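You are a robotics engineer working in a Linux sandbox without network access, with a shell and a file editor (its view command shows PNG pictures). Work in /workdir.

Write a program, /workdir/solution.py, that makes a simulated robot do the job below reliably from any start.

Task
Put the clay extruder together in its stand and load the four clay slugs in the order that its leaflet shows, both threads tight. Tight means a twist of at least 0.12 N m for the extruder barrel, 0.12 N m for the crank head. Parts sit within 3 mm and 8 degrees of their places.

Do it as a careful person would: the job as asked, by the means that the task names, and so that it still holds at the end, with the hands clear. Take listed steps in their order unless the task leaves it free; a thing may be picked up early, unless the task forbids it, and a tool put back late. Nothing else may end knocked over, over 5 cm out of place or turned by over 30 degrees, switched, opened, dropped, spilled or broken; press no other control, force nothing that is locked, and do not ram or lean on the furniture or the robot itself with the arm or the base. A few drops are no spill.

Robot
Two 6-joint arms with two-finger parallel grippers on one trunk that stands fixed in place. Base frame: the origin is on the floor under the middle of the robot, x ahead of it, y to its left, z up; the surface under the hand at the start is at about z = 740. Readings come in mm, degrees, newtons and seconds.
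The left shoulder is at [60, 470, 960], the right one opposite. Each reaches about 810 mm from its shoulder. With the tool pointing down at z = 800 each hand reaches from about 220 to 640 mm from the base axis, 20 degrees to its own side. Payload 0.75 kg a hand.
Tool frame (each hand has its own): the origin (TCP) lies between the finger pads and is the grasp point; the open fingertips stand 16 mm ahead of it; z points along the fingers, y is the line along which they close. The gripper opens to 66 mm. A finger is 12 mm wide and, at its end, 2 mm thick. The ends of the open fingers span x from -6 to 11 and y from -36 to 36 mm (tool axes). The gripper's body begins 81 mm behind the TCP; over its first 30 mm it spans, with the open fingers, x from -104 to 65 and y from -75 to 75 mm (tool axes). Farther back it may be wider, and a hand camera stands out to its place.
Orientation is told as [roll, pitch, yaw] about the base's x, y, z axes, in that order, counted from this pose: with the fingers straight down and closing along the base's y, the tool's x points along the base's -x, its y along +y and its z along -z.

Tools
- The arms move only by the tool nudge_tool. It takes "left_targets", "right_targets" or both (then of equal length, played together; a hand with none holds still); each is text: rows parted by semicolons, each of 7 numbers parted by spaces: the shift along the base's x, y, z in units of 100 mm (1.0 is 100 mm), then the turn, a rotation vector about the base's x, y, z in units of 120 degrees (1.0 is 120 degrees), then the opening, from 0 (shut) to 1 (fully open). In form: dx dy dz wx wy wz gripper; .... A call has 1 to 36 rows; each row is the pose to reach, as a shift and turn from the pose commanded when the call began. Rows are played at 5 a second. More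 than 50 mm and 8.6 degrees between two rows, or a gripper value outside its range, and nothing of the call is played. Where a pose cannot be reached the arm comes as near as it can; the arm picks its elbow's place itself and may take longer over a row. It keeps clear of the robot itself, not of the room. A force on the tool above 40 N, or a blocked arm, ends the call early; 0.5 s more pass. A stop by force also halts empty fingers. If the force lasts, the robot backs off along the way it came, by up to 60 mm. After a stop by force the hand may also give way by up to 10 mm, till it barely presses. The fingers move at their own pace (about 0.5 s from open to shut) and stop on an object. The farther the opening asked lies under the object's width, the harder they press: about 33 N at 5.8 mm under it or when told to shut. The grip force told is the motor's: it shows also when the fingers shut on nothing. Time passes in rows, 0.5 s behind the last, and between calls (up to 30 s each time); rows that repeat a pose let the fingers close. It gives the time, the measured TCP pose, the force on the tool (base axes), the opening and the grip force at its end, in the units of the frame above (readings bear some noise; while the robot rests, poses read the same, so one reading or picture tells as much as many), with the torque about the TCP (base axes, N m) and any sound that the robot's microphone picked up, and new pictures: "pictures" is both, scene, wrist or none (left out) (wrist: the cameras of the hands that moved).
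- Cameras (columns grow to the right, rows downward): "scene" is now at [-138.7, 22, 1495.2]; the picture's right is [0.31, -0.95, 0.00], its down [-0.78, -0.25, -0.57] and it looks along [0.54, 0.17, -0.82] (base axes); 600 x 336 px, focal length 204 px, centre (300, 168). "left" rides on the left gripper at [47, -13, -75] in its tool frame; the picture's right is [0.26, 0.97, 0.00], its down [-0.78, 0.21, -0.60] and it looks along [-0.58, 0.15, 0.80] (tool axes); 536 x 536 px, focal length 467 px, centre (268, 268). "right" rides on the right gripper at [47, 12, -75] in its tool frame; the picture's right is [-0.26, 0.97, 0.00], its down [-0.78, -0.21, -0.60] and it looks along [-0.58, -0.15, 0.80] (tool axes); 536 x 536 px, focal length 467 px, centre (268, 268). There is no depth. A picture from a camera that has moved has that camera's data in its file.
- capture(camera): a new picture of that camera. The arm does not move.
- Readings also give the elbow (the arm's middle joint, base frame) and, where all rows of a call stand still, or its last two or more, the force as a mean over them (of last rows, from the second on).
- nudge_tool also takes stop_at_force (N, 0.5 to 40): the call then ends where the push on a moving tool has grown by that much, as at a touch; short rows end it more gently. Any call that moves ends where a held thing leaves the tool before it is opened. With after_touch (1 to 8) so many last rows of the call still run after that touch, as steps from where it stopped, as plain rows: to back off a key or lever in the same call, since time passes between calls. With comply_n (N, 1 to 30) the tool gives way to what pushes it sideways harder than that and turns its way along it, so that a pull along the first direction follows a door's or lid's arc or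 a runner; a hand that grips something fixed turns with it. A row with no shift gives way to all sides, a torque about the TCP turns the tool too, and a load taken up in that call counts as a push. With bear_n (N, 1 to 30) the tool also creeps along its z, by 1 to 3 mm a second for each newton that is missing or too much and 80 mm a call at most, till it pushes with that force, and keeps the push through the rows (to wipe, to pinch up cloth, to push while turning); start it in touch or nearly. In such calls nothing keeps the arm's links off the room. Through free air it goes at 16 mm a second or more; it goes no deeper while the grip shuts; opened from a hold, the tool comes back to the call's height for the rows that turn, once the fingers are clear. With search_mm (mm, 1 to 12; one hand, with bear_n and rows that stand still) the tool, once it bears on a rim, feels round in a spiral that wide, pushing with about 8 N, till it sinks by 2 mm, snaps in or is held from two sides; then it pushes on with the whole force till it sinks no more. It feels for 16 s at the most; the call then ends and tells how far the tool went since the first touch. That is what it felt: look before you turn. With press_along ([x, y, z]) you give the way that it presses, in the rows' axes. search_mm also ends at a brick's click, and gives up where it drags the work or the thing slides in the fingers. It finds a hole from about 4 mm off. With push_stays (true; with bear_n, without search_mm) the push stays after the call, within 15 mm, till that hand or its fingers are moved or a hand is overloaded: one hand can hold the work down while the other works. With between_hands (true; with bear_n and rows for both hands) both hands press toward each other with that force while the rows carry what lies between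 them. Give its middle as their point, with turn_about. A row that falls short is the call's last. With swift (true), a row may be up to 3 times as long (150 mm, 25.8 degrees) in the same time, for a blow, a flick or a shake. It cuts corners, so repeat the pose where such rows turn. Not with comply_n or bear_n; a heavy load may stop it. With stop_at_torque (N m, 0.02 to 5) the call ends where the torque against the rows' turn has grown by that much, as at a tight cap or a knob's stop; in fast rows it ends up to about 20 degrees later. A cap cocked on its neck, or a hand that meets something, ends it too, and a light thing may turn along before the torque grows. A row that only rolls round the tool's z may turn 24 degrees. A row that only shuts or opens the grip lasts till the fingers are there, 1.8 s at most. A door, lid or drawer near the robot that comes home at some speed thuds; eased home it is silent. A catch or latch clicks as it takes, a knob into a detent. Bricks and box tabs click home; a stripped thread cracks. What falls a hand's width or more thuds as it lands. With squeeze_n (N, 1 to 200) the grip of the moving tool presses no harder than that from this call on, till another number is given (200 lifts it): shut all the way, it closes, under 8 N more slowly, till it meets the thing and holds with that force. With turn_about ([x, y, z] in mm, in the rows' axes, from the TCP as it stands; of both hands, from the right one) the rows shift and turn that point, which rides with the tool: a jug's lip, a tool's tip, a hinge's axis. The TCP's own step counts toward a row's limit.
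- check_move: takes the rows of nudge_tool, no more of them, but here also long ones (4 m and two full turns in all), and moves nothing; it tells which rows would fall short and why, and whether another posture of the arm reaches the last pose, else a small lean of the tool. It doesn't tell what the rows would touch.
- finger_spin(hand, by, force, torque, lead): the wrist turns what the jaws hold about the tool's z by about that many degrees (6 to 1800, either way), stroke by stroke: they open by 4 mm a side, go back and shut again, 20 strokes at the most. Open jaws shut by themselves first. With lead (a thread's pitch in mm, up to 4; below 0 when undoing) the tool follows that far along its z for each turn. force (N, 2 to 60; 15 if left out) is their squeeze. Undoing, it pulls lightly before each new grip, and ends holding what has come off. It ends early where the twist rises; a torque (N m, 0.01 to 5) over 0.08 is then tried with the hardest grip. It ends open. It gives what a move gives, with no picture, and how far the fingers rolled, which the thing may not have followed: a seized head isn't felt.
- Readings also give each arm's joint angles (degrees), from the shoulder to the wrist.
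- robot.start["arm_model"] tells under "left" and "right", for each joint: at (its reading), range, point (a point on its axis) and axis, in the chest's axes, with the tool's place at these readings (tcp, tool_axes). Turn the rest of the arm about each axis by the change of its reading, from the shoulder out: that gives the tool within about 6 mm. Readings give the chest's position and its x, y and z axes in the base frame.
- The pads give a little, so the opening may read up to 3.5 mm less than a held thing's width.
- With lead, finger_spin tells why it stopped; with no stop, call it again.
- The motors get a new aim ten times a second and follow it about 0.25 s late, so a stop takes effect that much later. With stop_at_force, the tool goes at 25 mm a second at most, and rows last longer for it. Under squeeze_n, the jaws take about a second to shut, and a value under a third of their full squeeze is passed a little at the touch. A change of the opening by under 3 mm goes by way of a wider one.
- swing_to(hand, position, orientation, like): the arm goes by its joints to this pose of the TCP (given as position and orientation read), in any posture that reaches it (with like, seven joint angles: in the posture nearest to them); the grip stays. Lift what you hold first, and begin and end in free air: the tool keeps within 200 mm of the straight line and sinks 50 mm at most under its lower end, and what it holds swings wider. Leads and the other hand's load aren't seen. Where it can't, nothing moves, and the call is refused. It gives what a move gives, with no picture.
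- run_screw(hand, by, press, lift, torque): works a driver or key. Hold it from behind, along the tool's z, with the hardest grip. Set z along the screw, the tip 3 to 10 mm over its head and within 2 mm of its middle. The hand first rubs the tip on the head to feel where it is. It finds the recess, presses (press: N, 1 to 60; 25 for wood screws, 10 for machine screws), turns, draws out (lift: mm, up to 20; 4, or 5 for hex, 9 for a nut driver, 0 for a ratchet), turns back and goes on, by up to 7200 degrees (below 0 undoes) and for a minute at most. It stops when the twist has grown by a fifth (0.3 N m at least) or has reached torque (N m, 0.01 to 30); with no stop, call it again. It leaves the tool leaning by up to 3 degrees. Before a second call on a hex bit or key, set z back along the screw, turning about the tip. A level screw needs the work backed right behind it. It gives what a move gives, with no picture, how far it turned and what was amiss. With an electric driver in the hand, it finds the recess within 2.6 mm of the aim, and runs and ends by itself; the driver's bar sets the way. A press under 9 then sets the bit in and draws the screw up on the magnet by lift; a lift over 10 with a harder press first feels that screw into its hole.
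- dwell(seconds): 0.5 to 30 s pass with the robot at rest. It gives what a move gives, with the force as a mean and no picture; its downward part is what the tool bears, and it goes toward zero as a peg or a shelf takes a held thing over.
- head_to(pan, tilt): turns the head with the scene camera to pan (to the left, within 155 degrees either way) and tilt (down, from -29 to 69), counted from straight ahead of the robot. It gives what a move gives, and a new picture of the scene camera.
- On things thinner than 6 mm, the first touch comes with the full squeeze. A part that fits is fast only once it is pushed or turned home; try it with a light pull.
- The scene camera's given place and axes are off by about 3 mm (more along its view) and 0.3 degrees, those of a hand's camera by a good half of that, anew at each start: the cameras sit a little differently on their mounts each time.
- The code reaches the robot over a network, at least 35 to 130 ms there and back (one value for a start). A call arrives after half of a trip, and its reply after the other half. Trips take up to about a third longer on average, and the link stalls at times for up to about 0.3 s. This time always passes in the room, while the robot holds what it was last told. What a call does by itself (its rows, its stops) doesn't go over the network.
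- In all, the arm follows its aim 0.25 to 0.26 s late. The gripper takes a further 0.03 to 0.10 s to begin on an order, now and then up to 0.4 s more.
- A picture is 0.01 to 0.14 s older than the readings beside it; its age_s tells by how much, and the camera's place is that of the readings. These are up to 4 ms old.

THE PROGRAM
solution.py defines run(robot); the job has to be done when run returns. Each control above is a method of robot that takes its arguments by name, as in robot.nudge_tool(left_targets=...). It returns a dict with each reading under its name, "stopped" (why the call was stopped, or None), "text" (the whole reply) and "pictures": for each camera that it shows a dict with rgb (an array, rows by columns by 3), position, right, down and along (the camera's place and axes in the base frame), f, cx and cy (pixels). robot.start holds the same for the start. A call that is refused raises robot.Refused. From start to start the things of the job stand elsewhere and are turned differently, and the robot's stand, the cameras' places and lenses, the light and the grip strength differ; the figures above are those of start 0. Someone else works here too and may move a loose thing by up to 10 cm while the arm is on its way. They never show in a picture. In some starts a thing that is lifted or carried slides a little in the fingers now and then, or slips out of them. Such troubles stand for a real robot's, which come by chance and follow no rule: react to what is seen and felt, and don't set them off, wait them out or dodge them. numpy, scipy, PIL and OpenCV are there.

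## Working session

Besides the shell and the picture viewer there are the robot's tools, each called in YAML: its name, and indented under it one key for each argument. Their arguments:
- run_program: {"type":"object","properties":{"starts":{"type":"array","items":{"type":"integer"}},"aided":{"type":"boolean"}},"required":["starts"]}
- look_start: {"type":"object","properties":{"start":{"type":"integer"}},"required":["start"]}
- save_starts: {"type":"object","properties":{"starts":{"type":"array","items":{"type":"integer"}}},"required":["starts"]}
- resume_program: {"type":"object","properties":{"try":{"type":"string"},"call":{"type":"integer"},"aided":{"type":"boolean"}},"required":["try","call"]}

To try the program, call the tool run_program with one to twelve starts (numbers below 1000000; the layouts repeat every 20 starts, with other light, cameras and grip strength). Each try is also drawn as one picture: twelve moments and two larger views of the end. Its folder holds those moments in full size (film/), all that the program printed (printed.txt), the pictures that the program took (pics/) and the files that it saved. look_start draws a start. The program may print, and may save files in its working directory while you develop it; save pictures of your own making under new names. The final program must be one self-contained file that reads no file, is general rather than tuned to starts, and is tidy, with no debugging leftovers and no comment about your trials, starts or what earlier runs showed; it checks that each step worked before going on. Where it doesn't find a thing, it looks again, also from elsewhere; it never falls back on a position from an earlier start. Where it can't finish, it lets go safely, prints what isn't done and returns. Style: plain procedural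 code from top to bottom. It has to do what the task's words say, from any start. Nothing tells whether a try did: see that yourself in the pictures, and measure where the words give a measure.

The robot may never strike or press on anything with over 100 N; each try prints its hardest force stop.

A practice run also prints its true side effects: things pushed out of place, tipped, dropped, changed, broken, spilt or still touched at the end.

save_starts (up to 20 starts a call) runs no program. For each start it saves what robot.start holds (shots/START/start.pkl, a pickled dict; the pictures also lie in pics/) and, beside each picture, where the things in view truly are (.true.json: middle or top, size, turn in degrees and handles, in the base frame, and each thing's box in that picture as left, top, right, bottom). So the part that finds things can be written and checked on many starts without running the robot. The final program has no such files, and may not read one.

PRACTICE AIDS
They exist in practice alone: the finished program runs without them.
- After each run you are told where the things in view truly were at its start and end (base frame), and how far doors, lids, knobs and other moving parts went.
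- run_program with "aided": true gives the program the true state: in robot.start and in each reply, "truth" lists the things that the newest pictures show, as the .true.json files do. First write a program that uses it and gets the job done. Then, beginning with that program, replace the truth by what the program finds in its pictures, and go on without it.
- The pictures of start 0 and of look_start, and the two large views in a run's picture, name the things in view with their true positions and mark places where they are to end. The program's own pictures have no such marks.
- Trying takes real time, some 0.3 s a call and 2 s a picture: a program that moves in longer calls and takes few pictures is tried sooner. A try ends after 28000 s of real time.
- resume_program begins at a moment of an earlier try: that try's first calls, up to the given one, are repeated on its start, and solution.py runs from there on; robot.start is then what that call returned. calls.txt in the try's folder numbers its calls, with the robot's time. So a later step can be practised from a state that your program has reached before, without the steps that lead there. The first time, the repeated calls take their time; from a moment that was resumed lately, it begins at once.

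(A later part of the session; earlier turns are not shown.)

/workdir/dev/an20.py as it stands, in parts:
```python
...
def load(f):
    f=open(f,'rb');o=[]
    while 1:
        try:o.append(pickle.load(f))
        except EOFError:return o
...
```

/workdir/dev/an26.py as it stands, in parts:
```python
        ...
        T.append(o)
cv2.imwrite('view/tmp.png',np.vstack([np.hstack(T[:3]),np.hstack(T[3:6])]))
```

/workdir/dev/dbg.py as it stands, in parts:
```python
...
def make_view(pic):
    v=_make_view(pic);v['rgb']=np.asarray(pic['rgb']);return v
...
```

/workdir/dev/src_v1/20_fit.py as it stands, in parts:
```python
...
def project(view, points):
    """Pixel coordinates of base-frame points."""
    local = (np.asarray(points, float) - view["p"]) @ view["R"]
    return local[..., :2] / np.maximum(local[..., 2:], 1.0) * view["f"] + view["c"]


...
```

```bash
cd /workdir; cat dev/src/35_clear.py dev/src/40_see.py dev/src/50_find.py
```

```text
# ---------------------------------------------------------------- keeping clear

# A finger's cross-sections, as (z, x from, x to, y from, y to), with y counted from its pad.
FINGER = np.array([(16, -2, 8, 0, 1.75), (-24, -15.9, 15.9, 3.7, 19.5), (-60, -28.4, 23, 7, 35.5)])
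# The boxes that hold the rest of the hand: its rail, its camera, the mount behind and the wrist.
HAND_PARTS = [((-35, -75, -111), (35, 75, -81)), ((35, -28, -150), (65, 28, -68)),
              ((-104, -28, -140), (-50, 28, -83)), ((-40, -40, -200), (40, 40, -120))]
SAG = 10.0


def fingers(opening):
    corners = np.array([(x, y + opening / 2, row[0]) for row in FINGER for x in row[1:3] for y in row[3:]])
    return make_shape([corners, corners * [1, -1, 1]])


def skin(low, high):
    """Points over the faces of a box, close enough together that no part fits between them."""
    points = np.array(list(itertools.product(*(np.linspace(a, b, int((b - a) / 20) + 2) for a, b in zip(low, high)))))
    return points[((points == low) | (points == high)).any(1)]


def hand_points(opening):
    """Points over the outside of the hand, in the tool's frame."""
    heights = np.arange(16, -70, -12)
    rows = np.transpose([np.interp(-heights, -FINGER[:, 0], column) for column in FINGER.T])
    edges = np.array([(x, y + opening / 2, row[0]) for row in rows for x in np.linspace(*row[1:3], 3) for y in row[3:]])
    return np.vstack([edges, edges * [1, -1, 1]] + [skin(*corners) for corners in HAND_PARTS])


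def bulk(points):
    """The faces of an upright prism round these points."""
    normals = np.vstack([loop(1, 0, 12)[:-1], UP, -UP])
    return np.c_[normals, -(points @ normals.T).max(0)]


def obstacles(job, apart_from=None):
    """The faces of all solids that stand about, but for things at one place, and where each solid's faces begin."""
    things = [(solid, *job["stand"]) for solid in assembly(job)["solids"]] + job["clutter"]
    things += [(np.vstack(PARTS[name]["shape"]["solids"]), *pose) for name, pose in job["places"].items()]
    solids = [bulk(points @ R.T + p) for points, R, p in things
              if apart_from is None or np.linalg.norm((p - apart_from)[:2]) > 26]
    solids += placed(LEAFLET, *job["leaflet"])["planes"] + placed(NEIGHBOURS, np.eye(3), job["leaflet"][1])["planes"]
    return np.vstack(solids), np.cumsum([0] + [len(planes) for planes in solids[:-1]])


def clearance(solids, points):
    """How far these points keep off the solids, at the least."""
    planes, firsts = solids
    return np.maximum.reduceat(points @ planes[:, :3].T + planes[:, 3], firsts, axis=1).min()


def comfort(arm, solids, points, R, p):
    """How well a pose suits: up to 10 with room to spare, under 0 if out of reach or in touch with something."""
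    room = min(slack(arm, R, p), 10.0)
    return room if room < 0 else min(room, 0.7 * clearance(solids, points @ R.T + p))


def outward(arm, place):
    """The heading from the arm's shoulder to a place."""
    return heading(place - arm["shoulder"])


def lifted(arm, pose, z=0.0):
    """The pose raised to at least this height, and leaned as far as the arm's reach asks for."""
    R, p = pose[0], np.append(pose[1][:2], max(pose[1][2], z))
    axis = turn(UP * outward(arm, p))[:, 1]
    for angle in range(70):
        leaned = turn(-angle * axis) @ R
        if inverse(arm, leaned, p)[2] > 16:
            break
    return leaned, p


def travel(job, arm, R, p, opening=None):
    """Go to a pose, over whatever stands in the way."""
    start, goal = tool_pose(arm), (R, p)
    solids, points = obstacles(job), hand_points(FULL_OPENING)
    if arm["load"]:
        load = arm["load"]
        points = np.vstack([points] + [solid[::5] @ load["R"].T + load["p"] for solid in PARTS[load["name"]]["shape"]["solids"]])
    ways = []
    for z in np.arange(min(start[1][2], goal[1][2]), TABLE + 330, 20):
        high_start, high_goal = lifted(arm, start, z), lifted(arm, goal, z)
        across = by_joints(arm, high_start, high_goal, 30.0 if arm["load"] else 40.0)
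        sweep = [(points @ S.T + q - UP * SAG, trunk_room(arm, S, q)) for S, q in by_joints(arm, high_start, high_goal, 20.0)]
        room = min(min(clearance(solids, swept), swept[:, 2].min() - TABLE, 5 * off_base) for swept, off_base in sweep)
        ways.append((room, straight(start, high_start, 20.0) + across + straight(high_goal, goal, 20.0)))
        if room > 20:
            break
    arm["trim"] = np.zeros(6)
    move(job, arm, commands(arm, max(ways, key=lambda way: way[0])[1]), opening)


def park(job, arm):
    """Take the hand to its own side, out of the head camera's view and the other arm's way."""
    goal = pointing(0, 0), np.array([330, arm["shoulder"][1], TABLE + 260])
    if np.linalg.norm(arm["read"][1] - goal[1]) < 60:
        return
    if job["stand"]:
        travel(job, arm, *goal)
    else:
        move(job, arm, commands(arm, by_joints(arm, arm["read"], goal, 40.0)))


# ---------------------------------------------------------------- looking with the hand's camera

ORIGIN = np.eye(3), np.zeros(3)
LOWEST_LOOK = TABLE + 135


def tool_view(job, arm):
    """A new picture of the hand's camera, placed in the tool's frame, with the fingers marked as covered."""
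    move(job, arm, [arm["aim"]], pictures="wrist")
    view = make_view(arm["reply"]["pictures"][arm["side"]])
    R, p = arm["read"]
    view["R"], view["p"] = arm["camera"] or (R.T @ view["R"], R.T @ (view["p"] - p))
    if not arm["camera"]:
        find_camera(arm, view)
    cover(view, fingers(max(arm["opening"], 17)), *ORIGIN)
    return view


def find_camera(arm, view):
    """Learn how the camera sits on its mount, from where it sees the open fingertips."""
    view["covered"][int(0.62 * len(view["covered"])):] = 1
    fit = fit_shape(view, fingers(arm["opening"]), *ORIGIN, [1.7] * 3 + [0.17] * 3, 20)
    view["covered"][:] = 0
    if fit["share"] > 0.6:
        arm["camera"] = view["R"], view["p"] = fit["R"].T @ view["R"], fit["R"].T @ (view["p"] - fit["p"])


def best_fit(view, shape, starts, spread, search):
    fits = [fit_shape(view, shape, R, p, spread, search) for R, p in starts]
    return max(fits, key=lambda fit: fit["share"] * min(fit["count"], 40))


def measure_load(arm, view):
    """Measure how the part sits between the pads now. It may have slid along them, or swung about them."""
    load = arm["load"]
    part = PARTS[load["name"]]
    pivot = load["p"] + load["R"][:, 2] * part["grip"][0]
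    down = -tool_pose(arm)[0][2] * [1, 0, 1]
    shape = raised(part["shape"], -part["grip"][0])
    for swings, slides, enough in (((0, -6, 6), (0, -3, 3), 0.65), ((0, -10, 10, -20, 20), (0, 3, 6, 9, 13), 0.45)):
        starts = [(turn([0, swing, 0]) @ load["R"], pivot + slide * down) for swing in swings for slide in slides]
        fit = best_fit(view, shape, starts, [2.5, 0.4, 2.5, 0.7, 3, 0.7], 10)
        if fit["share"] > enough and holds(arm, load["name"]):
            load.update(R=fit["R"], p=fit["p"] - fit["R"][:, 2] * part["grip"][0])
            cover(view, part["shape"], load["R"], load["p"], 4)
            return
    raise Trouble(f"the {load['name']} is not in the fingers as it should be")


def holds(arm, name):
    """Whether the fingers have shut on something as wide as this part."""
    return arm["asked"] == 0 and -4.5 < arm["opening"] - PARTS[name]["width"] < 6


def look(job, arm):
    """A new picture of the hand's camera, placed in the base frame. A held part is measured anew in it."""
    view = tool_view(job, arm)
    if arm["load"]:
        measure_load(arm, view)
    arm["view"] = view
    R, p = tool_pose(arm)
    return dict(view, R=R @ view["R"], p=R @ view["p"] + p)


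def look_at(job, arm, target, distance=270.0, swing=0.0, tilt=0.0):
    """Take a picture of a place from afar, with the hand turned as near to swing and tilt as suits, or give None."""
    solids, points = obstacles(job, target), hand_points(FULL_OPENING)
    camera = np.array([47, -12 * np.sign(arm["shoulder"][1]), -75])
    sight = np.array([-0.49, 0.12 * np.sign(arm["shoulder"][1]), 0.86])
    choices = []
    for turned, tilted in itertools.product(range(-80, 81, 20), range(-16, 33, 8)):
        R = pointing(outward(arm, target) + turned, tilted)
        p = target - R @ (camera + distance * sight)
        p[2] = max(p[2], LOWEST_LOOK)
        line = np.linspace(target, p + R @ camera, 30)[2:]
        hidden = clearance(solids, line + UP * 6) < 6
        choices.append((min(comfort(arm, solids, points, R, p - UP * SAG), 8) - 6 * hidden
                        - abs(turned - swing) / 40 - abs(tilted - tilt) / 12, R, p))
    score, R, p = max(choices, key=lambda choice: choice[0])
    if score < -6:
        return None
    travel(job, arm, R, p, FULL_OPENING)
    return look(job, arm)


def look_down(job, arm, target):
    """Take a picture from straight above a place."""
    solids, points = obstacles(job), hand_points(FULL_OPENING)
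    choices = []
    for turned, tilted in itertools.product(range(-160, 161, 20), (-16, -24, -32)):
        R = pointing(outward(arm, target) + turned, tilted)
        p = target + UP * 140 - R @ arm["camera"][1]
        choices.append((comfort(arm, solids, points, R, p - UP * SAG) - abs(turned) / 100, R, p))
    _, R, p = max(choices, key=lambda choice: choice[0])
    travel(job, arm, R, p, FULL_OPENING)
    return look(job, arm)


def calibrate(job):
    """Learn how far each joint lies from its reading, and where the stand is, from several views of the stand."""
    state = np.zeros(18)
    cov = np.diag(np.square([1.5, 1.5, 1.5, 3, 3, 3] * 2 + [15, 15, 0.7, 0.1, 0.1, 6]))
    R_given, p_given = job["stand"]
    shape = raised(STAND, -30)
    for first, arm in zip((0, 6), job["arms"]):
        good = 0
        for distance, swing, tilt in ((310, 0, 0), (230, 60, 0), (230, -60, 0), (260, 0, 24), (220, 0, -8),
                                      (300, 40, 8), (300, -40, 8)):
            R, p = job["stand"][0], job["stand"][1] + UP * 30
            view = look_at(job, arm, p, distance, swing, tilt)
            if not view:
                continue
            jacobian = forward(arm, inverse(arm, *arm["read"]))[2]
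            model = np.c_[np.zeros((6, 12)), np.eye(6)]
            model[:, first:first + 6] = -jacobian
            model[:3, first:first + 6] -= np.radians(np.cross(jacobian[3:].T, p - arm["read"][1])).T
            doubt = model @ cov @ model.T + np.diag(np.square([1, 1, 1, 0.3, 0.3, 0.3]))
            errors = np.random.default_rng(0).multivariate_normal(np.zeros(6), doubt, 10 if good else 40)
            fit = best_fit(view, shape, [(turn(error[3:]) @ R, p + error[:3]) for error in errors],
                           2 * np.sqrt(np.diag(doubt)) + 1, 20 if good else 45)
            if fit["share"] < 0.5 or not arm["camera"]:
                continue
            gain = cov @ model.T @ np.linalg.inv(doubt + 2 * fit["cov"])
            state += gain @ np.r_[fit["p"] - p, turn_of(fit["R"] @ R.T)]
            cov -= gain @ model @ cov
            job["arms"][0]["offsets"], job["arms"][1]["offsets"] = state[:6].copy(), state[6:12].copy()
            job["stand"] = turn(state[15:]) @ R_given, p_given + state[12:15]
            good += 1
            if good == 5:
                break
        park(job, arm)
        if good < 3:
            raise Trouble(f"the {arm['side']} hand's camera doesn't make out the stand")


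# ---------------------------------------------------------------- finding the parts

SURE = 0.78  # the share of a part's edges from which on it is not mistaken for another thing


def scene_view(job, pan=0.0, tilt=56.0):
    """A picture of the head's camera, with both arms out of its way."""
    for arm in job["arms"]:
        park(job, arm)
    return make_view(job["robot"].head_to(pan=pan, tilt=tilt)["pictures"]["scene"])


def survey(job):
    """Find the stand and the leaflet, and read the slugs' order."""
    for pan, tilt in ((0, 56), (0, 45), (15, 50), (-15, 50), (8, 38), (-8, 62)):
        view = scene_view(job, pan, tilt)
        stand = find_stand(view)
        leaflet = stand and find_leaflet(view, stand[1])
        order = leaflet and read_order(view, leaflet)
        if order:
            job.update(stand=stand, leaflet=leaflet, order=order, area=work_area(stand, leaflet))
            job["clutter"] = clutter(job, view)
            return
    raise Trouble("the stand and its leaflet were not made out")


def fit_part(view, name, R, p, doubt, search, any_turn=False):
    """Fit an upright part near this pose. Its place is least sure along the line of sight."""
    part = PARTS[name]
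    turns = range(0, part["period"], 15) if any_turn and part["period"] else [0]
    away = turn(UP * heading(p - view["p"]))[:, 0]
    shifts = (0, -1, 1, -2, 2) if len(turns) == 1 else (0, -1, 1)
    starts = [(turn(UP * angle) @ R, p + shift * doubt * away) for angle in turns for shift in shifts]
    return best_fit(view, part["shape"], starts, [doubt, doubt, 2.5, 0.5, 0.5, 8 if part["period"] else 0], search)


def without_others(job, view, name):
    """The view with the extruder and the tall parts other than this one marked as covered."""
    view = dict(view, covered=view["covered"].copy())
    cover(view, assembly(job), *job["stand"], 0)
    for other, pose in job["places"].items():
        if other != name and other in TALL_PARTS:
            cover(view, PARTS[other]["shape"], *pose, 1)
    return view


def spotted(job, view, name):
    """The places at which a picture shows something like this part."""
    return [place for _, place in spot(job, without_others(job, view, name), name)[:3]]


def slug_colour(job, view, p):
    """The colour of the small round thing that stands at p."""
    inside = p + np.vstack([loop(4, z, 12) for z in (4, 8, 12)])
    tint = np.median(sample(table_tints(view, job["area"] == 1), project(view, inside)[None])[0], axis=0)
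    return min(SLUG_COLOURS + ("brass",), key=lambda colour: np.linalg.norm(tint - TINTS[colour]))


def recognise(job, view, name):
    """The best fit of a part to a picture of a hand's camera, or None."""
    fits = [fit_part(without_others(job, view, name), name, np.eye(3), place + UP * 15 * (name == "die"), 9, 16, any_turn=True)
            for place in spotted(job, view, name)]
    fits = [fit for fit in fits if fit["share"] > 0.6 and fit["count"] > 20
            and (name not in SLUG_COLOURS or slug_colour(job, view, fit["p"]) == name)]
    return max(fits, key=lambda fit: fit["share"] * min(fit["count"], 45), default=None)


def nearer_arm(job, place):
    return min(job["arms"], key=lambda arm: np.linalg.norm((place - arm["shoulder"])[:2]))


def take_turn(job, arm):
    """Have the other arm make room for this one."""
    park(job, job["arms"][arm is job["arms"][0]])
    job["working"] = arm
    return arm


def sight(job, name, place):
    """Look for a part round a place with the nearer hand's camera. Gives its fit from a well centred picture, or None."""
    for _ in range(2):
        arm = take_turn(job, nearer_arm(job, place))
        view = look_at(job, arm, place + UP * PARTS[name]["height"] / 2)
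        fit = view and recognise(job, view, name)
        if not fit or np.linalg.norm(fit["p"] - place) < 45:
            return fit
        place = fit["p"] * [1, 1, 0] + UP * TABLE
    return None


def locate(job, view, name):
    """Find a part: where the head spots it, where it was last seen, then all over the table, till there is no doubt."""
    likely = spotted(job, view, name)
    last_seen = [job["places"].pop(name)[1]] if name in job["places"] else []
    everywhere = [job["stand"][1] + [x, y, 0] for y in (0, 150, -150, 300, -300) for x in (110, -20, -150)]
    fits = []
    for place in likely[:1] + last_seen + likely[1:] + everywhere:
        fits += filter(None, [sight(job, name, place)])
        if fits and fits[-1]["share"] > SURE:
            break
    if not fits:
        raise Trouble(f"the {name} was not found")
    best = max(fits, key=lambda fit: fit["share"])
    job["places"][name] = best["R"], best["p"]


def look_for(job, name):
    """Find a part, and the tall ones too if they are no longer where they were: they stand in the hands' way."""
    view = scene_view(job)
    job["clutter"] = clutter(job, view)
    for other in TALL_PARTS:
        known = job["places"].get(other)
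        stayed = known and any(np.linalg.norm((place - known[1])[:2]) < 25 for place in spotted(job, view, other))
        if other != name and other not in job["put_in"] and not stayed:
            locate(job, view, other)
    locate(job, view, name)
```

```bash
cd /workdir; cat dev/src/60_handle.py dev/src/65_check.py dev/src/70_screw.py dev/src/80_run.py
```

```text
# ---------------------------------------------------------------- picking up and putting in

SOCKET_TOP = 50.75
SHIFTS = np.vstack([np.zeros(3), 3 * np.eye(3), -3 * np.eye(3)])


def assembly(job):
    """The stand with those parts in it that show from outside."""
    return joined([STAND] + [placed(PARTS[name]["shape"], *pose) for name, pose in job["seats"].items()])


def mouth(job):
    """The uppermost part in the stand, with its origin in the mouth that takes the next one, and that mouth's height."""
    if not job["seats"]:
        return raised(STAND, -SOCKET_TOP), SOCKET_TOP
    name, (_, seat) = list(job["seats"].items())[-1]
    return raised(PARTS[name]["shape"], -PARTS[name]["height"]), seat[2] + PARTS[name]["height"]


def grip_pose(grip, p, yaw, tilt):
    """The tool's pose for gripping an upright part that stands at p."""
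    R = pointing(yaw, tilt)
    return R, p + UP * grip[0] - R @ [grip[1], 0, grip[2]]


def best_yaw(arm, grip, solids, points, R, p, tilt, period):
    """The yaw at which the hand best holds a part at this pose, and how well that suits."""
    middle = outward(arm, p)
    first = middle + wrapped(heading(R[:, 1]) - middle, period) if period else middle
    yaws = [yaw for yaw in first + np.arange(-12, 13) * (period or 10) if abs(yaw - middle) <= 120]
    return max((comfort(arm, solids, points, *grip_pose(grip, p, yaw, tilt)) - abs(yaw - middle) / 90, yaw) for yaw in yaws)


def plan(job, name):
    """Choose the arm, the hand's tilt, and its yaws for picking a part up and for putting it in."""
    part = PARTS[name]
    R, p = job["places"][name]
    entry = job["stand"][1] + UP * (mouth(job)[1] + 15)
    round_part, round_stand = obstacles(job, p), obstacles(job, entry)
    points = hand_points(part["width"] + 18)
    coming_in = np.vstack([points, points - [0, 0, 25]])
    best = dict(score=-np.inf)
    for tilt, arm in itertools.product(sorted(range(-16, 57, 4), key=abs), job["arms"]):
        if best["score"] > 10 - abs(tilt) / 8:
            break
        picking, pick_yaw = best_yaw(arm, part["grip"], round_part, coming_in, R, p, tilt, part["period"])
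        putting, put_yaw = best_yaw(arm, part["grip"], round_stand, points, job["stand"][0], entry, tilt,
                                    60 if name == "nozzle" else 0)
        comfort = min(picking, putting)
        if comfort - abs(tilt) / 8 > best["score"]:
            best = dict(score=comfort - abs(tilt) / 8, comfort=comfort, arm=arm, tilt=tilt, pick_yaw=pick_yaw, put_yaw=put_yaw)
    return best


def set_fingers(job, arm, opening, **options):
    move(job, arm, [arm["aim"]] * 2, opening, **options)


def rise(job, arm, height):
    """Lift the tool straight up."""
    pose = tool_pose(arm)
    glide(job, arm, *lifted(arm, pose, pose[1][2] + height))


def over(arm, name, grip, R, p):
    """The pose from which the open fingers come down round a part, to the pose R, p."""
    return lifted(arm, (R, p - R[:, 2] * (PARTS[name]["height"] - grip[0] - grip[2] + 32)))


def close_in(job, arm, name, R, p, level=1.3):
    """Bring the open fingers down round a part, to within `level` of this pose's height, and shut them."""
    part = PARTS[name]
    arm["asked"] = min(part["width"] + 18, FULL_OPENING)
    steer(job, arm, *lifted(arm, (R, p - R[:, 2] * 8)), 2.5, 4)
    steer(job, arm, R, p, 1.1, level)
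    set_fingers(job, arm, 0, squeeze_n=part["squeeze"])
    if not holds(arm, name):
        raise Trouble(f"the fingers did not close on the {name}")


def pick(job, arm, name, yaw, tilt):
    """Grip a part and lift it."""
    part = PARTS[name]
    R_part, p_part = job["places"][name]
    travel(job, arm, *over(arm, name, part["grip"], *grip_pose(part["grip"], p_part, yaw, tilt)), FULL_OPENING)
    fit = fit_part(look(job, arm), name, R_part, p_part, 4, 25)
    if fit["share"] < 0.55 or np.linalg.norm(fit["p"] - p_part) > 15:
        raise Trouble(f"the {name} is no longer where it was")
    job["places"][name] = fit["R"], fit["p"]
    close_in(job, arm, name, *grip_pose(part["grip"], fit["p"], yaw + heading((fit["R"] @ R_part.T)[:, 0]), tilt))
    R, p = tool_pose(arm)
    arm["load"] = dict(name=name, R=R.T @ fit["R"], p=R.T @ (fit["p"] - p) * [1, 0, 1], origin=(turn(UP * yaw), fit["p"]))
    del job["places"][name]
    rise(job, arm, 25)
    look(job, arm)


def holding_pose(arm, R, p):
    """The tool's pose that holds its load at p, upright in the frame R, with the pads closing along that frame's y."""
    load = arm["load"]
    up = load["R"][:, 2]
    sideways = np.array([0, 1, 0]) - up * up[1]
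    sideways /= np.linalg.norm(sideways)
    R_tool = R @ np.array([np.cross(sideways, up), sideways, up])
    return R_tool, p - R_tool @ load["p"]


def measure_mouth(job, view):
    """The pose of the stand's uppermost mouth as this picture shows it."""
    top, height = mouth(job)
    R, p = job["stand"][0], job["stand"][1] + UP * height
    whole = best_fit(view, raised(assembly(job), -height), [(R, p + shift) for shift in SHIFTS], [3, 3, 3, 1, 1, 1.5], 16)
    fit = fit_shape(view, top, whole["R"], whole["p"], [1.5, 1.5, 0.7, 1, 1, 1.5])
    if fit["share"] < 0.45 or fit["count"] < 20:
        raise Trouble("the extruder doesn't show as it should")
    return whole["R"], fit["p"]


def hover(job, arm, yaw):
    """Bring the load over the mouth, as little to one side as lets the camera see it, and measure both."""
    entry = job["stand"][1] + UP * mouth(job)[1]
    rim = entry + loop(15, 0)
    choices = []
    for x, y in itertools.product(range(-30, 31, 5), repeat=2):
        R, p = holding_pose(arm, turn(UP * yaw), entry + turn(UP * yaw) @ [x, y, 16])
        seen = visible(arm["view"], project(arm["view"], (rim - p) @ R)).mean()
        choices.append((min(seen, 0.85) - np.hypot(x, y) / 70 + min(slack(arm, R, p) - 3, 0) / 10, R, p))
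    _, R, p = max(choices, key=lambda choice: choice[0])
    travel(job, arm, *lifted(arm, (R, p)))
    return measure_mouth(job, look(job, arm))


def let_go(job, arm, height):
    """Stop pressing, open the fingers and draw the hand up by this height."""
    arm["load"] = None
    glide(job, arm, *tool_pose(arm))
    set_fingers(job, arm, FULL_OPENING)
    rise(job, arm, height)


def above_grip(name, grip="grip"):
    """How far the open hand has to rise to come clear of a part."""
    return PARTS[name]["height"] - PARTS[name][grip][0] + 25


def fingertip_room(arm):
    """How far the load's foot sticks out under the lowest corner of the fingertips."""
    load = arm["load"]
    return min((np.array([x, 0, 16]) - load["p"]) @ load["R"][:, 2] for x in (-3, 9))


def line_up(job, arm, name, yaw):
    """Hold the load just over the mouth, turned to fit. Gives its frame and the mouth's place."""
    R_mouth, entry = hover(job, arm, yaw)
    R = R_mouth @ turn(UP * (yaw - heading(R_mouth[:, 0])))
    if name == "nozzle":
        held = R_mouth.T @ holding_pose(arm, R, entry)[0] @ arm["load"]["R"]
        R = R @ turn(-UP * wrapped(heading(held[:, 0]), 60))
    steer(job, arm, *holding_pose(arm, R, entry + R[:, 2] * 11), 2, 3)
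    look(job, arm)
    steer(job, arm, *holding_pose(arm, R, entry + R[:, 2] * max(3.5, 1.5 - fingertip_room(arm))), 0.6, 1.5)
    return R, entry


def lower(job, arm, name, R, entry):
    """Lower the load into the mouth, as far as the fingertips allow. Tells if it went in."""
    wanted, enough, hardest = PARTS[name]["entering"]
    depth = min(wanted, fingertip_room(arm) - 1)
    return depth < 2 or press_down(job, arm, *holding_pose(arm, R, entry - R[:, 2] * depth), hardest) < max(depth - enough, 1.5)


def put_in(job, arm, name, yaw):
    """Set the load into the mouth and let go of it. A loose part slides down the rest of the way."""
    for _ in range(3):
        if lower(job, arm, name, *line_up(job, arm, name, yaw)):
            break
        rise(job, arm, 20)
    else:
        raise Trouble(f"the {name} did not go in")
    if "rest" in PARTS[name]:
        turned = heading((job["stand"][0].T @ tool_pose(arm)[0] @ arm["load"]["R"])[:, 0])
        job["seats"][name] = turn(UP * turned * (name == "crank")), UP * PARTS[name]["rest"]
    job["put_in"].append(name)
    let_go(job, arm, above_grip(name))


def put_back(job, arm):
    """Set the load down where it was picked up."""
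    name, (R, p) = arm["load"]["name"], arm["load"]["origin"]
    rise(job, arm, 25)
    travel(job, arm, *lifted(arm, holding_pose(arm, R, p + UP * 15)))
    press_down(job, arm, *holding_pose(arm, R, p - UP * 3), 0.0)
    let_go(job, arm, above_grip(name))


# ---------------------------------------------------------------- checking what was put in

FINGERTIPS = (0, 3, 16)


def take_back(job, name):
    """Note that a part is not in the stand after all."""
    job["seats"].pop(name, None)
    job["put_in"].remove(name)


def measure_seat(job, arm, name):
    """The pose of the uppermost part in a picture from the side, and how far it is over its seat and out of true."""
    part, (R, p) = PARTS[name], job["seats"][name]
    R_stand, p_stand = job["stand"]
    below = placed(assembly(dict(seats={key: pose for key, pose in job["seats"].items() if key != name})), R.T, -R.T @ p)
    planes = below["planes"] + part["shape"]["planes"]
    turns = range(0, part["period"], 15) if part["period"] else [0]
    for swing in (0, 50, -50):
        view = look_at(job, arm, p_stand + p + UP * min(part["height"] / 2, 15), 210, swing, 16)
        if not view:
            continue
        base = best_fit(view, dict(below, planes=planes), [(R_stand @ R, p_stand + p + shift) for shift in SHIFTS],
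                        [3, 3, 3, 1, 1, 1.5], 16)
        starts = [(base["R"] @ turn(UP * angle), base["p"] + UP * z) for z in (0, 3, 6, 9) for angle in turns]
        fit = best_fit(view, dict(part["shape"], planes=planes), starts, [0.2, 0.2, 2, 2, 2, 8 if part["period"] else 0], 0)
        if min(base["share"], fit["share"]) > 0.6:
            return (fit["R"], fit["p"]), (fit["p"] - base["p"])[2] + p[2] - part["seat"], lean(base["R"].T @ fit["R"])
    take_back(job, name)
    raise Trouble(f"the {name} doesn't show in the stand")


def check_nozzle(job, arm):
    """See that the nozzle is down in its socket; if it is perched on it, it is to be picked up from there."""
    pose, height, angle = measure_seat(job, arm, "nozzle")
    if height > 2.5 or angle > 5:
        take_back(job, "nozzle")
        job["places"]["nozzle"] = pose
        raise Trouble("the nozzle is not down in its socket")


def ring_share(view, ring):
    """How much of a ring shows as an edge."""
    pixels = project(view, ring)
    normals = pixels - pixels.mean(0)
    offsets, clear = edge_profiles(view, pixels, normals / np.linalg.norm(normals, axis=1)[:, None], 3)
    return (clear * (np.abs(offsets) < 0.7)).max(1).mean()


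def poke(job, arm):
    """Push what has stuck in the mouth down with the shut fingertips."""
    entry = job["stand"][1] + UP * mouth(job)[1]
    solids, points = obstacles(job, entry), hand_points(FULL_OPENING)
    choices = [(*best_yaw(arm, FINGERTIPS, solids, points, job["stand"][0], entry + UP * 25, tilt, 0), tilt)
               for tilt in range(0, 45, 4)]
    _, yaw, tilt = max(choices, key=lambda choice: choice[0] - choice[2] / 8)
    travel(job, arm, *lifted(arm, grip_pose(FINGERTIPS, entry + UP * 35, yaw, tilt)))
    entry = measure_mouth(job, look(job, arm))[1]
    set_fingers(job, arm, 0, squeeze_n=10)
    steer(job, arm, *grip_pose(FINGERTIPS, entry + UP * 20, yaw, tilt), 1.0, 3)
    press_down(job, arm, *grip_pose(FINGERTIPS, entry - UP * 3, yaw, tilt), 4.0)
    rise(job, arm, 35)
    set_fingers(job, arm, FULL_OPENING)


def check_inside(job, arm, name):
    """See from above that a loose part lies square down in the bore, and help it down where it has stuck."""
    radius = PARTS[name]["width"] / 2
    for clear in (0.42, 0.35, 0.27, 0.27):
        view = look_down(job, arm, job["stand"][1] + UP * mouth(job)[1])
        R, entry = measure_mouth(job, view)
        if max(ring_share(view, loop(radius, -depth) @ R.T + entry) for depth in range(6, 90, 2)) > clear:
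            break
        poke(job, arm)
    else:
        raise Trouble(f"the {name} is stuck in the mouth")
    floor, plate = (np.median(sample(view["smooth"], project(view, ring)[None])[0], axis=0)
                    for ring in (entry + loop(0.7 * radius, -10), job["stand"][1] + loop(45, 14)))
    blueness = tints_of(floor, plate)[1]
    if name == "die" and blueness > 0.4 or name == "piston" and blueness > -0.3:
        take_back(job, name)
        raise Trouble(f"the {name} doesn't show in the bore")


# ---------------------------------------------------------------- screwing

PITCH = 1.5
# Twists as they are felt, in N m. The joints' friction alone may feel like 0.16, and the pads slip at about 0.4.
RISING, FIRM, HARD = 0.11, 0.22, 0.33
BAR_PLAY = 22.0  # how far the crank's bar may be turned from the middle of the gap between the fingers


def plan_strokes(job, name):
    """Choose the arm and the least tilt that allow good strokes round the stand's axis, and their range of yaws."""
    foot = job["stand"][1] + job["seats"][name][1]
    plans = []
    for arm, tilt in itertools.product(job["arms"], range(0, 37, 4)):
        middle = outward(arm, foot)
        sweep = next((angle for angle in range(0, 155, 2) for side in (-1, 1)
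                      if slack(arm, *grip_pose(PARTS[name]["twist"], foot, middle + side * angle, tilt)) < 0), 155) - 2
        enough = 95 - BAR_PLAY if name == "crank" else 60
        plans.append((min(sweep, enough) - tilt / 20 + sweep / 1000, arm, tilt, (middle - sweep, middle + sweep)))
    return max(plans, key=lambda plan: plan[0])[1:]


def first_yaw(name, R, yaws):
    """The yaw at which the next stroke begins, with the part turned as R."""
    if name != "crank":
        return yaws[1]
    bar = yaws[1] + BAR_PLAY - (yaws[1] + BAR_PLAY - heading(R[:, 1])) % 180
    return min(yaws[1], bar if bar > yaws[0] + 60 else bar + BAR_PLAY)


def twist_felt(arm):
    """The twist that resists a clockwise turn, from the torque about the tool's axis and the lag of the hand's roll."""
    axis = arm["read"][0][:, 2]
    told = -np.dot(arm["reply"][arm["side"] + "_torque"], axis)
    lag = inverse(arm, *arm["aim"])[5] - inverse(arm, *arm["read"])[5] - 0.3
    return (told + STIFFNESS[5] * lag) / 2 / -axis[2]


def stroke(job, arm, name, angle):
    """Turn the gripped part clockwise by this angle, in steps and bearing down on it. Tells if it got tight."""
    R, p = tool_pose(arm)
    axis = p + R @ [PARTS[name]["twist"][1], 0, PARTS[name]["twist"][2]]
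    way = [(turn(-UP * turned) @ R, axis + turn(-UP * turned) @ (p - axis) - UP * PITCH * turned / 360)
           for turned in np.arange(0, angle + 1, 4)]
    rows, felt = commands(arm, way, 3.0)[:-2], [0.0]
    while rows:
        count = 1 if felt[-1] > RISING else 3
        move(job, arm, rows[:count])
        del rows[:count]
        if twist_felt(arm) > RISING:
            move(job, arm, [arm["aim"]] * 3)
        felt.append(twist_felt(arm))
        if felt[-1] > HARD or min(felt[-5:]) > FIRM:
            return True
    return False


def screw(job, name):
    """Screw a part home, stroke by stroke, till it is tight and down on its seat."""
    part = PARTS[name]
    arm, tilt, yaws = plan_strokes(job, name)
    take_turn(job, arm)
    R_stand, p_stand = job["stand"]
    R, foot = R_stand @ job["seats"][name][0], p_stand + job["seats"][name][1]
    for _ in range(16):
        travel(job, arm, *over(arm, name, part["twist"], *grip_pose(part["twist"], foot, first_yaw(name, R, yaws), tilt)),
               FULL_OPENING)
        fit = fit_part(look(job, arm), name, R, foot, 3, 16, any_turn=True)
        if fit["share"] < 0.5:
            R, foot = measure_seat(job, arm, name)[0]
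            continue
        R, foot = fit["R"], fit["p"]
        yaw = first_yaw(name, R, yaws)
        close_in(job, arm, name, *grip_pose(part["twist"], foot, yaw, tilt), 3.0)
        tight = stroke(job, arm, name, yaw - yaws[0])
        R = turn(UP * (heading(tool_pose(arm)[0][:, 1]) - 90 - yaw)) @ R
        job["seats"][name] = R_stand.T @ R, UP * part["seat" if tight else "rest"]
        let_go(job, arm, above_grip(name, "twist"))
        if tight:
            if measure_seat(job, arm, name)[1] > 2.2:
                raise Trouble(f"the {name} is hard to turn before it is down")
            return
    raise Trouble(f"the {name} does not get tight")


# ---------------------------------------------------------------- the job

def recover(job):
    """Put back what a hand still holds, and bring the hands up into free air."""
    for arm in job["arms"]:
        with contextlib.suppress(Trouble):
            if arm["load"] and holds(arm, arm["load"]["name"]):
                put_back(job, arm)
        with contextlib.suppress(Trouble):
            if arm["asked"] < FULL_OPENING or arm["read"][1][2] < LOWEST_LOOK:
                let_go(job, arm, 70)


def fetch(job, name):
    """Find a part, pick it up and put it into the stand."""
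    if name not in job["places"] or np.linalg.norm((job["places"][name][1] - job["stand"][1])[:2]) > 20:
        look_for(job, name)
    choice = plan(job, name)
    arm = take_turn(job, choice["arm"])
    pick(job, arm, name, choice["pick_yaw"], choice["tilt"])
    put_in(job, arm, name, choice["put_yaw"])


def add_part(job, name):
    """Do the leaflet's step for one part and check it; try again where something goes wrong."""
    for _ in range(6):
        try:
            if name not in job["put_in"]:
                fetch(job, name)
            if name == "nozzle":
                check_nozzle(job, job["working"])
            elif "twist" in PARTS[name]:
                screw(job, name)
            else:
                check_inside(job, job["working"], name)
            return
        except Trouble as trouble:
            print(f"{name}: {trouble}")
            recover(job)
    raise Trouble(f"the {name} could not be put in its place")


def run(robot):
    job = dict(robot=robot, arms=[new_arm(robot.start, side) for side in ("left", "right")], working=None,
               stand=None, clutter=[], places={}, put_in=[], seats={})
    to_do = ["nozzle", "die", "barrel", "slugs", "piston", "crank"]
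    try:
        for arm in job["arms"]:
            take_over(job, arm)
        survey(job)
        calibrate(job)
        to_do[3:4] = job["order"]
        while to_do:
            add_part(job, to_do[0])
            del to_do[0]
        print("The extruder is put together and loaded, and both threads are tight.")
    except (Trouble, robot.Refused) as trouble:
        print(f"Stopped, because {trouble}. Not done: {', '.join(to_do)}.")
        recover(job)
    for arm in job["arms"]:
        with contextlib.suppress(Trouble):
            park(job, arm)
```

```bash
cd /workdir; ls runs | tail -12; cat dev/an32.py; cat dev/t_plan2.py; cat dev/dbg.py; cat dev/e1.py; ls runs/022_start128/pics | head -30
```

```text
021_start105
021_start111
021_start116
022_start121
022_start126
022_start127
022_start128
022_start132
022_start137
023_start121
024_start121
025_start137
import sys,glob,pickle,re,cv2,numpy as np
for f in sorted(glob.glob('dev/src/*.py'))[:4]: exec(open(f).read())
np.set_printoptions(precision=2,suppress=True,linewidth=200)
area=np.abs(GRID-[420,0]).max(2)<250
rows=[]
for run in sys.argv[1:]:
  for d in sorted(glob.glob('runs/%s*'%run)):
    marks=[]
    for l in open(d+'/log.txt'):
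        m=re.match(r'\s*(\d+)\s+[\d.]+ (locate|pick)\s+(?:left |right )?(\w+)',l)
        if m: marks.append((int(m.group(1)),m.group(2),m.group(3)))
    for f in sorted(glob.glob(d+'/views/*.pkl')):
        n=int(f.split('/')[-1][:4]);mk=[m for m in marks if m[0]<n]
        if not mk or mk[-1][2] not in SLUG_COLOURS+('piston',) or mk[-1][1]!='locate': continue
        v=pickle.load(open(f,'rb'))
        if v.get('who')!='fit_part': continue
        h=np.vstack(v['shape']['solids'])[:,2].max()
        if h>17 or v['fit']['share']<0.55 or v['fit']['count']<20: continue
        name=mk[-1][2];v['smooth']=cv2.GaussianBlur(v['rgb'].astype(np.float32),(0,0),0.6);fit=v['fit']
        tints=table_tints(v,area)
        top=np.vstack([loop(r,h,12) for r in (1.5,3,4.5,6)])+fit['p']
        t=sample(tints,project(v,top)[None])[0];c=sample(v['smooth'],project(v,top)[None])[0].mean(1)
        ring=fit['p']+np.vstack([loop(r,4,24) for r in (19,23)]);s=sample(tints,project(v,ring)[None])[0]
        rows.append((name,d[5:],n,fit['share'],fit['count'],c.std()/(c.mean()+25),np.median(t,0),np.median(s,0),fit['p']))
pickle.dump(rows,open('dev/an32.pkl','wb'))
for r in sorted(rows,key=lambda r:(r[0],-r[3])):
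    if r[3]>0.64: print('%s %s %d %.2f %d std %.2f'%r[:6],r[6],r[7],r[8][:2].round())
import sys;sys.path.insert(0,'/workdir/dev')
from t_plan import *
np.set_printoptions(precision=0,suppress=True,linewidth=200)
ORDER=('nozzle','die','barrel',*SLUG_COLOURS,'piston','crank')
for a in sys.argv[1:]:
    s,name=a.split(':');s=int(s);job,pos=setup(s);k=ORDER.index(name)
    job['places']={n:pos[n] for n in ORDER[k:] if n in pos}
    for n in ORDER[:k]:
        if 'seat' in PARTS[n]: job['seats'][n]=np.eye(3),UP*PARTS[n]['seat']
    part=PARTS[name];R,p=pos[name];print(s,name,'at',p,'stand',job['stand'][1],'leaflet',job['leaflet'][1],round(heading(job['leaflet'][0][:,0])),{n:(q[1]-p)[:2] for n,q in job['places'].items() if 0<np.linalg.norm(q[1]-p)<130})
    entry=job['stand'][1]+UP*mouth(job)[1];rp,rs=obstacles(job,p),obstacles(job,entry);pts=hand_points(part['width']+18)
    for arm in job['arms']:
        o=''
        for tilt in range(-16,57,8):
            c,y=best_yaw(arm,part['grip'],rp,pts,R,p,tilt,part['period']);c2,y2=best_yaw(arm,part['grip'],rs,pts,np.eye(3),entry+UP*15,tilt,60 if name=='nozzle' else 0)
            P=grip_pose(part['grip'],p,y,tilt);o+=' %d:[y%.0f s%.0f c%.0f|%.0f]'%(tilt,y,slack(arm,*P),clearance(rp,pts@P[0].T+P[1]),c2)
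        print('  ',arm['side'][0],o)
import pickle,os,time,sys
np.set_printoptions(precision=1,suppress=True,linewidth=220)
class Wrap:
    def __init__(s,robot): s.r=robot;s.start=robot.start;s.Refused=robot.Refused;s.n=0;s.t=0;s.last=robot.start
    def __getattr__(s,name):
        f=getattr(s.r,name)
        def g(**k):
            s.n+=1;r=f(**k);s.t=r.get('clock',s.t);s.last=r
            if r.get('stopped'): log('STOP',name,r['stopped'])
            known=('clock','left_','right_','chest','head pan','stops so','left joints','right joints')
            extra=[l for l in r['text'].splitlines() if l.strip() and not l.startswith(known)]
            if extra: log('TEXT',name,' | '.join(extra)[:400])
            return r
        return g
W=None;NV=[0]
LOG=[None]
def log(*a):
    LOG[0]=LOG[0] or open('log.txt','w');print('%4d %6.1f'%(W.n,W.t),*a,flush=True,file=LOG[0])
def fitstr(f): return 'share %.2f n %d p %s r %s sd %s'%(f['share'],f['count'],f['p'],turn_of(f['R']),np.sqrt(np.diag(f['cov'])))
_make_view=make_view
def make_view(pic):
    v=_make_view(pic);v['rgb']=np.asarray(pic['rgb']);return v
def overlay(v,shape,R,p,tag):
    P,uv,n,o=edge_points(v,shape,R,p);im=np.ascontiguousarray(v['rgb'][::-1,::-1,::-1]);uv=535-uv;size=400
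    im=(255*(im/255.)**.75).astype(np.uint8)
    c,hf=((uv.min(0)+uv.max(0))/2,np.ptp(uv,axis=0).max()/2+25) if len(uv) else (np.array([268,268]),268)
    s=size/(2*hf);M=np.array([[s,0,-(c[0]-hf)*s],[0,s,-(c[1]-hf)*s]]);o=cv2.warpAffine(im,M,(size,size),flags=cv2.INTER_CUBIC)
    for u in uv: cv2.circle(o,tuple(int(x) for x in M@np.r_[u,1]*8),8,(0,0,255),-1,cv2.LINE_AA,3)
    NV[0]+=1;cv2.putText(o,'%d %s'%(W.n,tag),(3,14),0,.5,(0,255,255));os.makedirs('ov',exist_ok=True);cv2.imwrite('ov/%04d_%03d_%s.png'%(W.n,NV[0],tag.split()[0]),o)
def keep(v,**k):
    os.makedirs('views',exist_ok=True)
    pickle.dump(dict({a:b for a,b in v.items() if a!='smooth'},**k),open('views/%04d_%03d.pkl'%(W.n,NV[0]),'wb'))
_best_fit=best_fit
def best_fit(view,shape,starts,spread,search):
    f=_best_fit(view,shape,starts,spread,search);who=sys._getframe(1).f_code.co_name
    log('  fit',who,fitstr(f),'from',starts[0][1]);overlay(view,shape,f['R'],f['p'],who+' %.2f'%f['share']);keep(view,who=who,fit=f,start=starts[0],shape=shape)
    return f
_steer=steer;_move=move;TR=[None]
def move(job,arm,poses,*a,**k):
    _move(job,arm,poses,*a,**k)
    if TR[0]: TR[0]()
def steer(job,arm,R,p,*a,**k):
    out=[]
    def note():
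        Rn,pn=tool_pose(arm);m=p-pn;out.append('%.1f,%.1f,%.1f/%.1f'%(*m,np.linalg.norm(turn_of(R@Rn.T))))
    note();TR[0]=note
    try: return _steer(job,arm,R,p,*a,**k)
    finally: TR[0]=None;log('  steer',*a,' '.join(out),'| lead',arm['trim'])
_travel=travel
def travel(job,arm,R,p,*a,**k):
    t=W.t;_travel(job,arm,R,p,*a,**k);log('  travel',arm['side'],'%.0fs'%(W.t-t),'miss',p-tool_pose(arm)[1])
def state(arm,tag):
    r=arm['reply'];s=arm['side'];R,p=tool_pose(arm)
    log(' ',tag,'tcp',p,'yaw %.1f'%(heading(R[:,1])-90),'F',np.array(r[s+'_force']),'T',r[s+'_torque'][2],'op',arm['opening'])
_stroke=stroke
def stroke(job,arm,name,angle,*a,**k):
    state(arm,'grip');out=[];p0=tool_pose(arm)[1];y0=heading(tool_pose(arm)[0][:,1]);tw=PARTS[name]['twist'];dev=[]
    def ax(): R,p=tool_pose(arm);return p+R@[tw[1],0,tw[2]]
    a0=ax()
    def note(): out.append('%.0f'%(100*twist_felt(arm)));dev.append(ax()-a0)
    TR[0]=note
    try: r=_stroke(job,arm,name,angle,*a,**k)
    finally:
        TR[0]=None;log('  twists',' '.join(out))
    log('  stroke %.0f turned %.0f'%(angle,(y0-heading(tool_pose(arm)[0][:,1]))%360),'dev',np.min(dev,0),np.max(dev,0),'op',arm['opening']);return r
def brief(x):
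    if isinstance(x,dict): return x['side'] if 'side' in x else '' if 'robot' in x or 'smooth' in x else '{'+' '.join('%s=%s'%(k,brief(v)) for k,v in x.items())+'}'
    if isinstance(x,np.ndarray): return 'R'+str(turn_of(x)) if x.shape==(3,3) else str(x)
    if isinstance(x,(tuple,list)): return '('+' '.join(brief(v) for v in x[:6])+')'
    if isinstance(x,float): return '%.2f'%x
    return str(x)
def traced(name,before=False):
    f=globals()[name]
    def g(*a,**k):
        if before: log(name,*[brief(x) for x in a])
        try: r=f(*a,**k)
        except Trouble as e: log(name,'TROUBLE',e);raise
        if not before: log(' ',name,*([] if before else [brief(x) for x in a]),'->',brief(r))
        return r
    globals()[name]=g
_press_down=press_down
def press_down(job,arm,R,p,*a,**k):
    global glide
    g=glide;out=[]
    def glide(job,arm,*b,**kk):
        g(job,arm,*b,**kk)
        if len(b)>3: out.append('%g:%.1f,%.1f,%.1f'%(b[3],*(tool_pose(arm)[1]-p)))
    try: return _press_down(job,arm,R,p,*a,**k)
    finally: glide=g;log('  down',' '.join(out))
_ring_share=ring_share;RINGS=[]
def ring_share(v,ring):
    r=_ring_share(v,ring);RINGS.append(r)
    if len(RINGS)==42: log('  rings %.2f'%max(RINGS),''.join('%d'%min(9,10*x) for x in RINGS));RINGS.clear()
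    return r
_rise=rise
def rise(job,arm,h):
    p=tool_pose(arm)[1];_rise(job,arm,h);log('  rise',h,tool_pose(arm)[1]-p)
for _n in('plan','measure_mouth','lower','slug_colour','fingertip_room','plan_strokes','measure_seat'): traced(_n)
for _n in('locate','pick','put_in','look_at','screw','poke','put_back','recover','check_inside'): traced(_n,True)
_set_fingers=set_fingers
def set_fingers(job,arm,opening,**k):
    _set_fingers(job,arm,opening,**k);log('  fingers',opening,'->',arm['opening'],arm['reply'][arm['side']+'_grasp_force'])
def checkpoint(job,tag):
    os.makedirs('ck',exist_ok=True);pickle.dump({k:v for k,v in job.items() if k!='robot'},open('ck/%04d_%s.pkl'%(W.n,tag),'wb'));log('CHECKPOINT',tag)
def restore(path):
    job=pickle.load(open(path,'rb'));job['robot']=W;W.n=int(os.path.basename(path)[:4]);return job
def snap(job,arm,tag):
    v=tool_view(job,arm);os.makedirs('ov',exist_ok=True);im=np.ascontiguousarray(v['rgb'][::-1,::-1,::-1]);NV[0]+=1
    cv2.putText(im,'%d %s'%(W.n,tag),(3,14),0,.5,(0,255,255));cv2.imwrite('ov/%04d_%03d_snap.png'%(W.n,NV[0]),im)
    R,p=tool_pose(arm);keep(dict(v,R=R@v['R'],p=R@v['p']+p),who=tag,stand=job['stand'])

def guarded(body):
    def run(robot):
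        global W;W=Wrap(robot)
        try: body(W)
        except Exception as e:
            import traceback;log(traceback.format_exc());print('EXC',repr(e))
    return run

CALLS=[]
_play=play
def play(job,arm,poses,*a,**k):
    before=arm['aim'];r=_play(job,arm,poses,*a,**k);rp=arm['reply'];sd=arm['side']
    CALLS.append(dict(n=W.n,t=W.t,side=sd,rows=len(poses),qc=inverse(arm,*poses[-1]),qr=inverse(arm,*arm['read']),qj=np.delete(rp[sd+'_joint angles'],2),aim=poses[-1],read=arm['read'],true=tool_pose(arm),
        F=rp[sd+'_force'],T=rp[sd+'_torque'],op=arm['opening'],stopped=r,tag=TAG[0],load=arm['load'] and dict(arm['load'])))
    with open('calls.pkl','ab') as f: pickle.dump(CALLS[-1],f)
    return r
TAG=['']

_print=print
def print(*a,**k):
    _print(*a,**k)
    if 'file' not in k: log('PRINT',*a)
_add_part=add_part
def add_part(job,name):
    checkpoint(job,name);_add_part(job,name)
_screw=screw
def screw(job,name):
    checkpoint(job,name+'_in');_screw(job,name)
_calibrate=calibrate
def calibrate(job):
    log('stand',brief(job['stand']),job['order']);_calibrate(job);log('stand',brief(job['stand']),[a['offsets'] for a in job['arms']])
run=guarded(run)
000_left.json
000_left.png
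000_right.json
000_right.png
000_scene.json
000_scene.png
006_scene.json
006_scene.png
009_left.json
009_left.png
012_left.json
012_left.png
015_left.json
015_left.png
017_left.json
017_left.png
020_left.json
020_left.png
024_right.json
024_right.png
028_right.json
028_right.png
031_right.json
031_right.png
034_right.json
034_right.png
036_right.json
036_right.png
040_scene.json
040_scene.png
```

```bash
cd /workdir; cat dev/t_plan.py; cat dev/ed.py; cat > dev/an33.py <<'E'
import sys,glob,json,cv2,numpy as np
for f in sorted(glob.glob('dev/src/*.py'))[:4]: exec(open(f).read())
ims=[]
for path in sys.argv[1:]:
    j=json.load(open(path+'.json'));j=j.get('camera',j);j['rgb']=cv2.imread(path+'.png')[...,::-1];v=make_view(j)
    im=cv2.resize(cv2.imread(path+'.png'),None,fx=2,fy=2,interpolation=cv2.INTER_CUBIC)
    for y in range(-600,601,50):
        u=project(v,[171,y,833])*2+0.5;cv2.circle(im,tuple(int(x) for x in u),2,(0,0,255),-1)
        if y%200==0: cv2.putText(im,str(y),tuple(int(x) for x in u),0,.4,(0,255,255))
    ims.append(im)
cv2.imwrite('view/tmp.png',np.vstack(ims))
E
python3 dev/an33.py runs/022_start128/pics/040_scene
```

```text
import sys,pickle,json,glob,time;sys.path.insert(0,'/workdir');sys.path.insert(0,'/workdir/dev')
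from t_scene import *
def setup(s):
    th=truth(s);st=pickle.load(open(f'shots/{s}/start.pkl','rb'));v=make_view(st['pictures']['scene'])
    stand=(np.eye(3),np.append(th['extruder stand']['centre'][:2],TABLE));lf=find_leaflet(v,stand[1]) or (np.eye(3),stand[1]+[195,15,0])
    job=dict(arms=[new_arm(st,x) for x in('left','right')],stand=stand,leaflet=lf,seats={},places={},put_in=[],clutter=[])
    pos={k:(turn(UP*th[n]['yaw']),np.append(th[n]['centre'][:2],TABLE+15*(k=='die'))) for k,n in N.items() if n in th}
    t=th.get('label stand')
    if t: job['clutter'].append((box([-45,-35,0],[45,35,65]),np.eye(3),np.append(t['centre'][:2],TABLE)))
    return job,pos
if __name__=='__main__':
  for s in map(int,sys.argv[1:]) if sys.argv[1:] else range(20):
    job,pos=setup(s);job['places']=dict(pos);out='';t=time.time()
    for name in('nozzle','die','barrel',*SLUG_COLOURS,'piston','crank'):
        if name in pos:
            c=plan(job,name);del job['places'][name]
            out+=' %s:%s%d/%.0f'%(name[:3],c['arm']['side'][0],c['tilt'],c['comfort'])+('!' if c['comfort']<4 else '')
        if 'seat' in PARTS[name]: job['seats'][name]=np.eye(3),UP*PARTS[name]['seat']
    print(s,out,'%.0fs'%(time.time()-t),flush=True)
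def sub(path, old, new, count=1):
    path='/workdir/dev/src/'+path if '/' not in path else path
    s=open(path).read()
    assert old in s, (path, old[:60])
    open(path,'w').write(s.replace(old,new,count))
def cut(path, start, end, new):
    path='/workdir/dev/src/'+path if '/' not in path else path
    s=open(path).read();a=s.index(start);b=s.index(end,a) if end else len(s)
    open(path,'w').write(s[:a]+new+s[b:])
```

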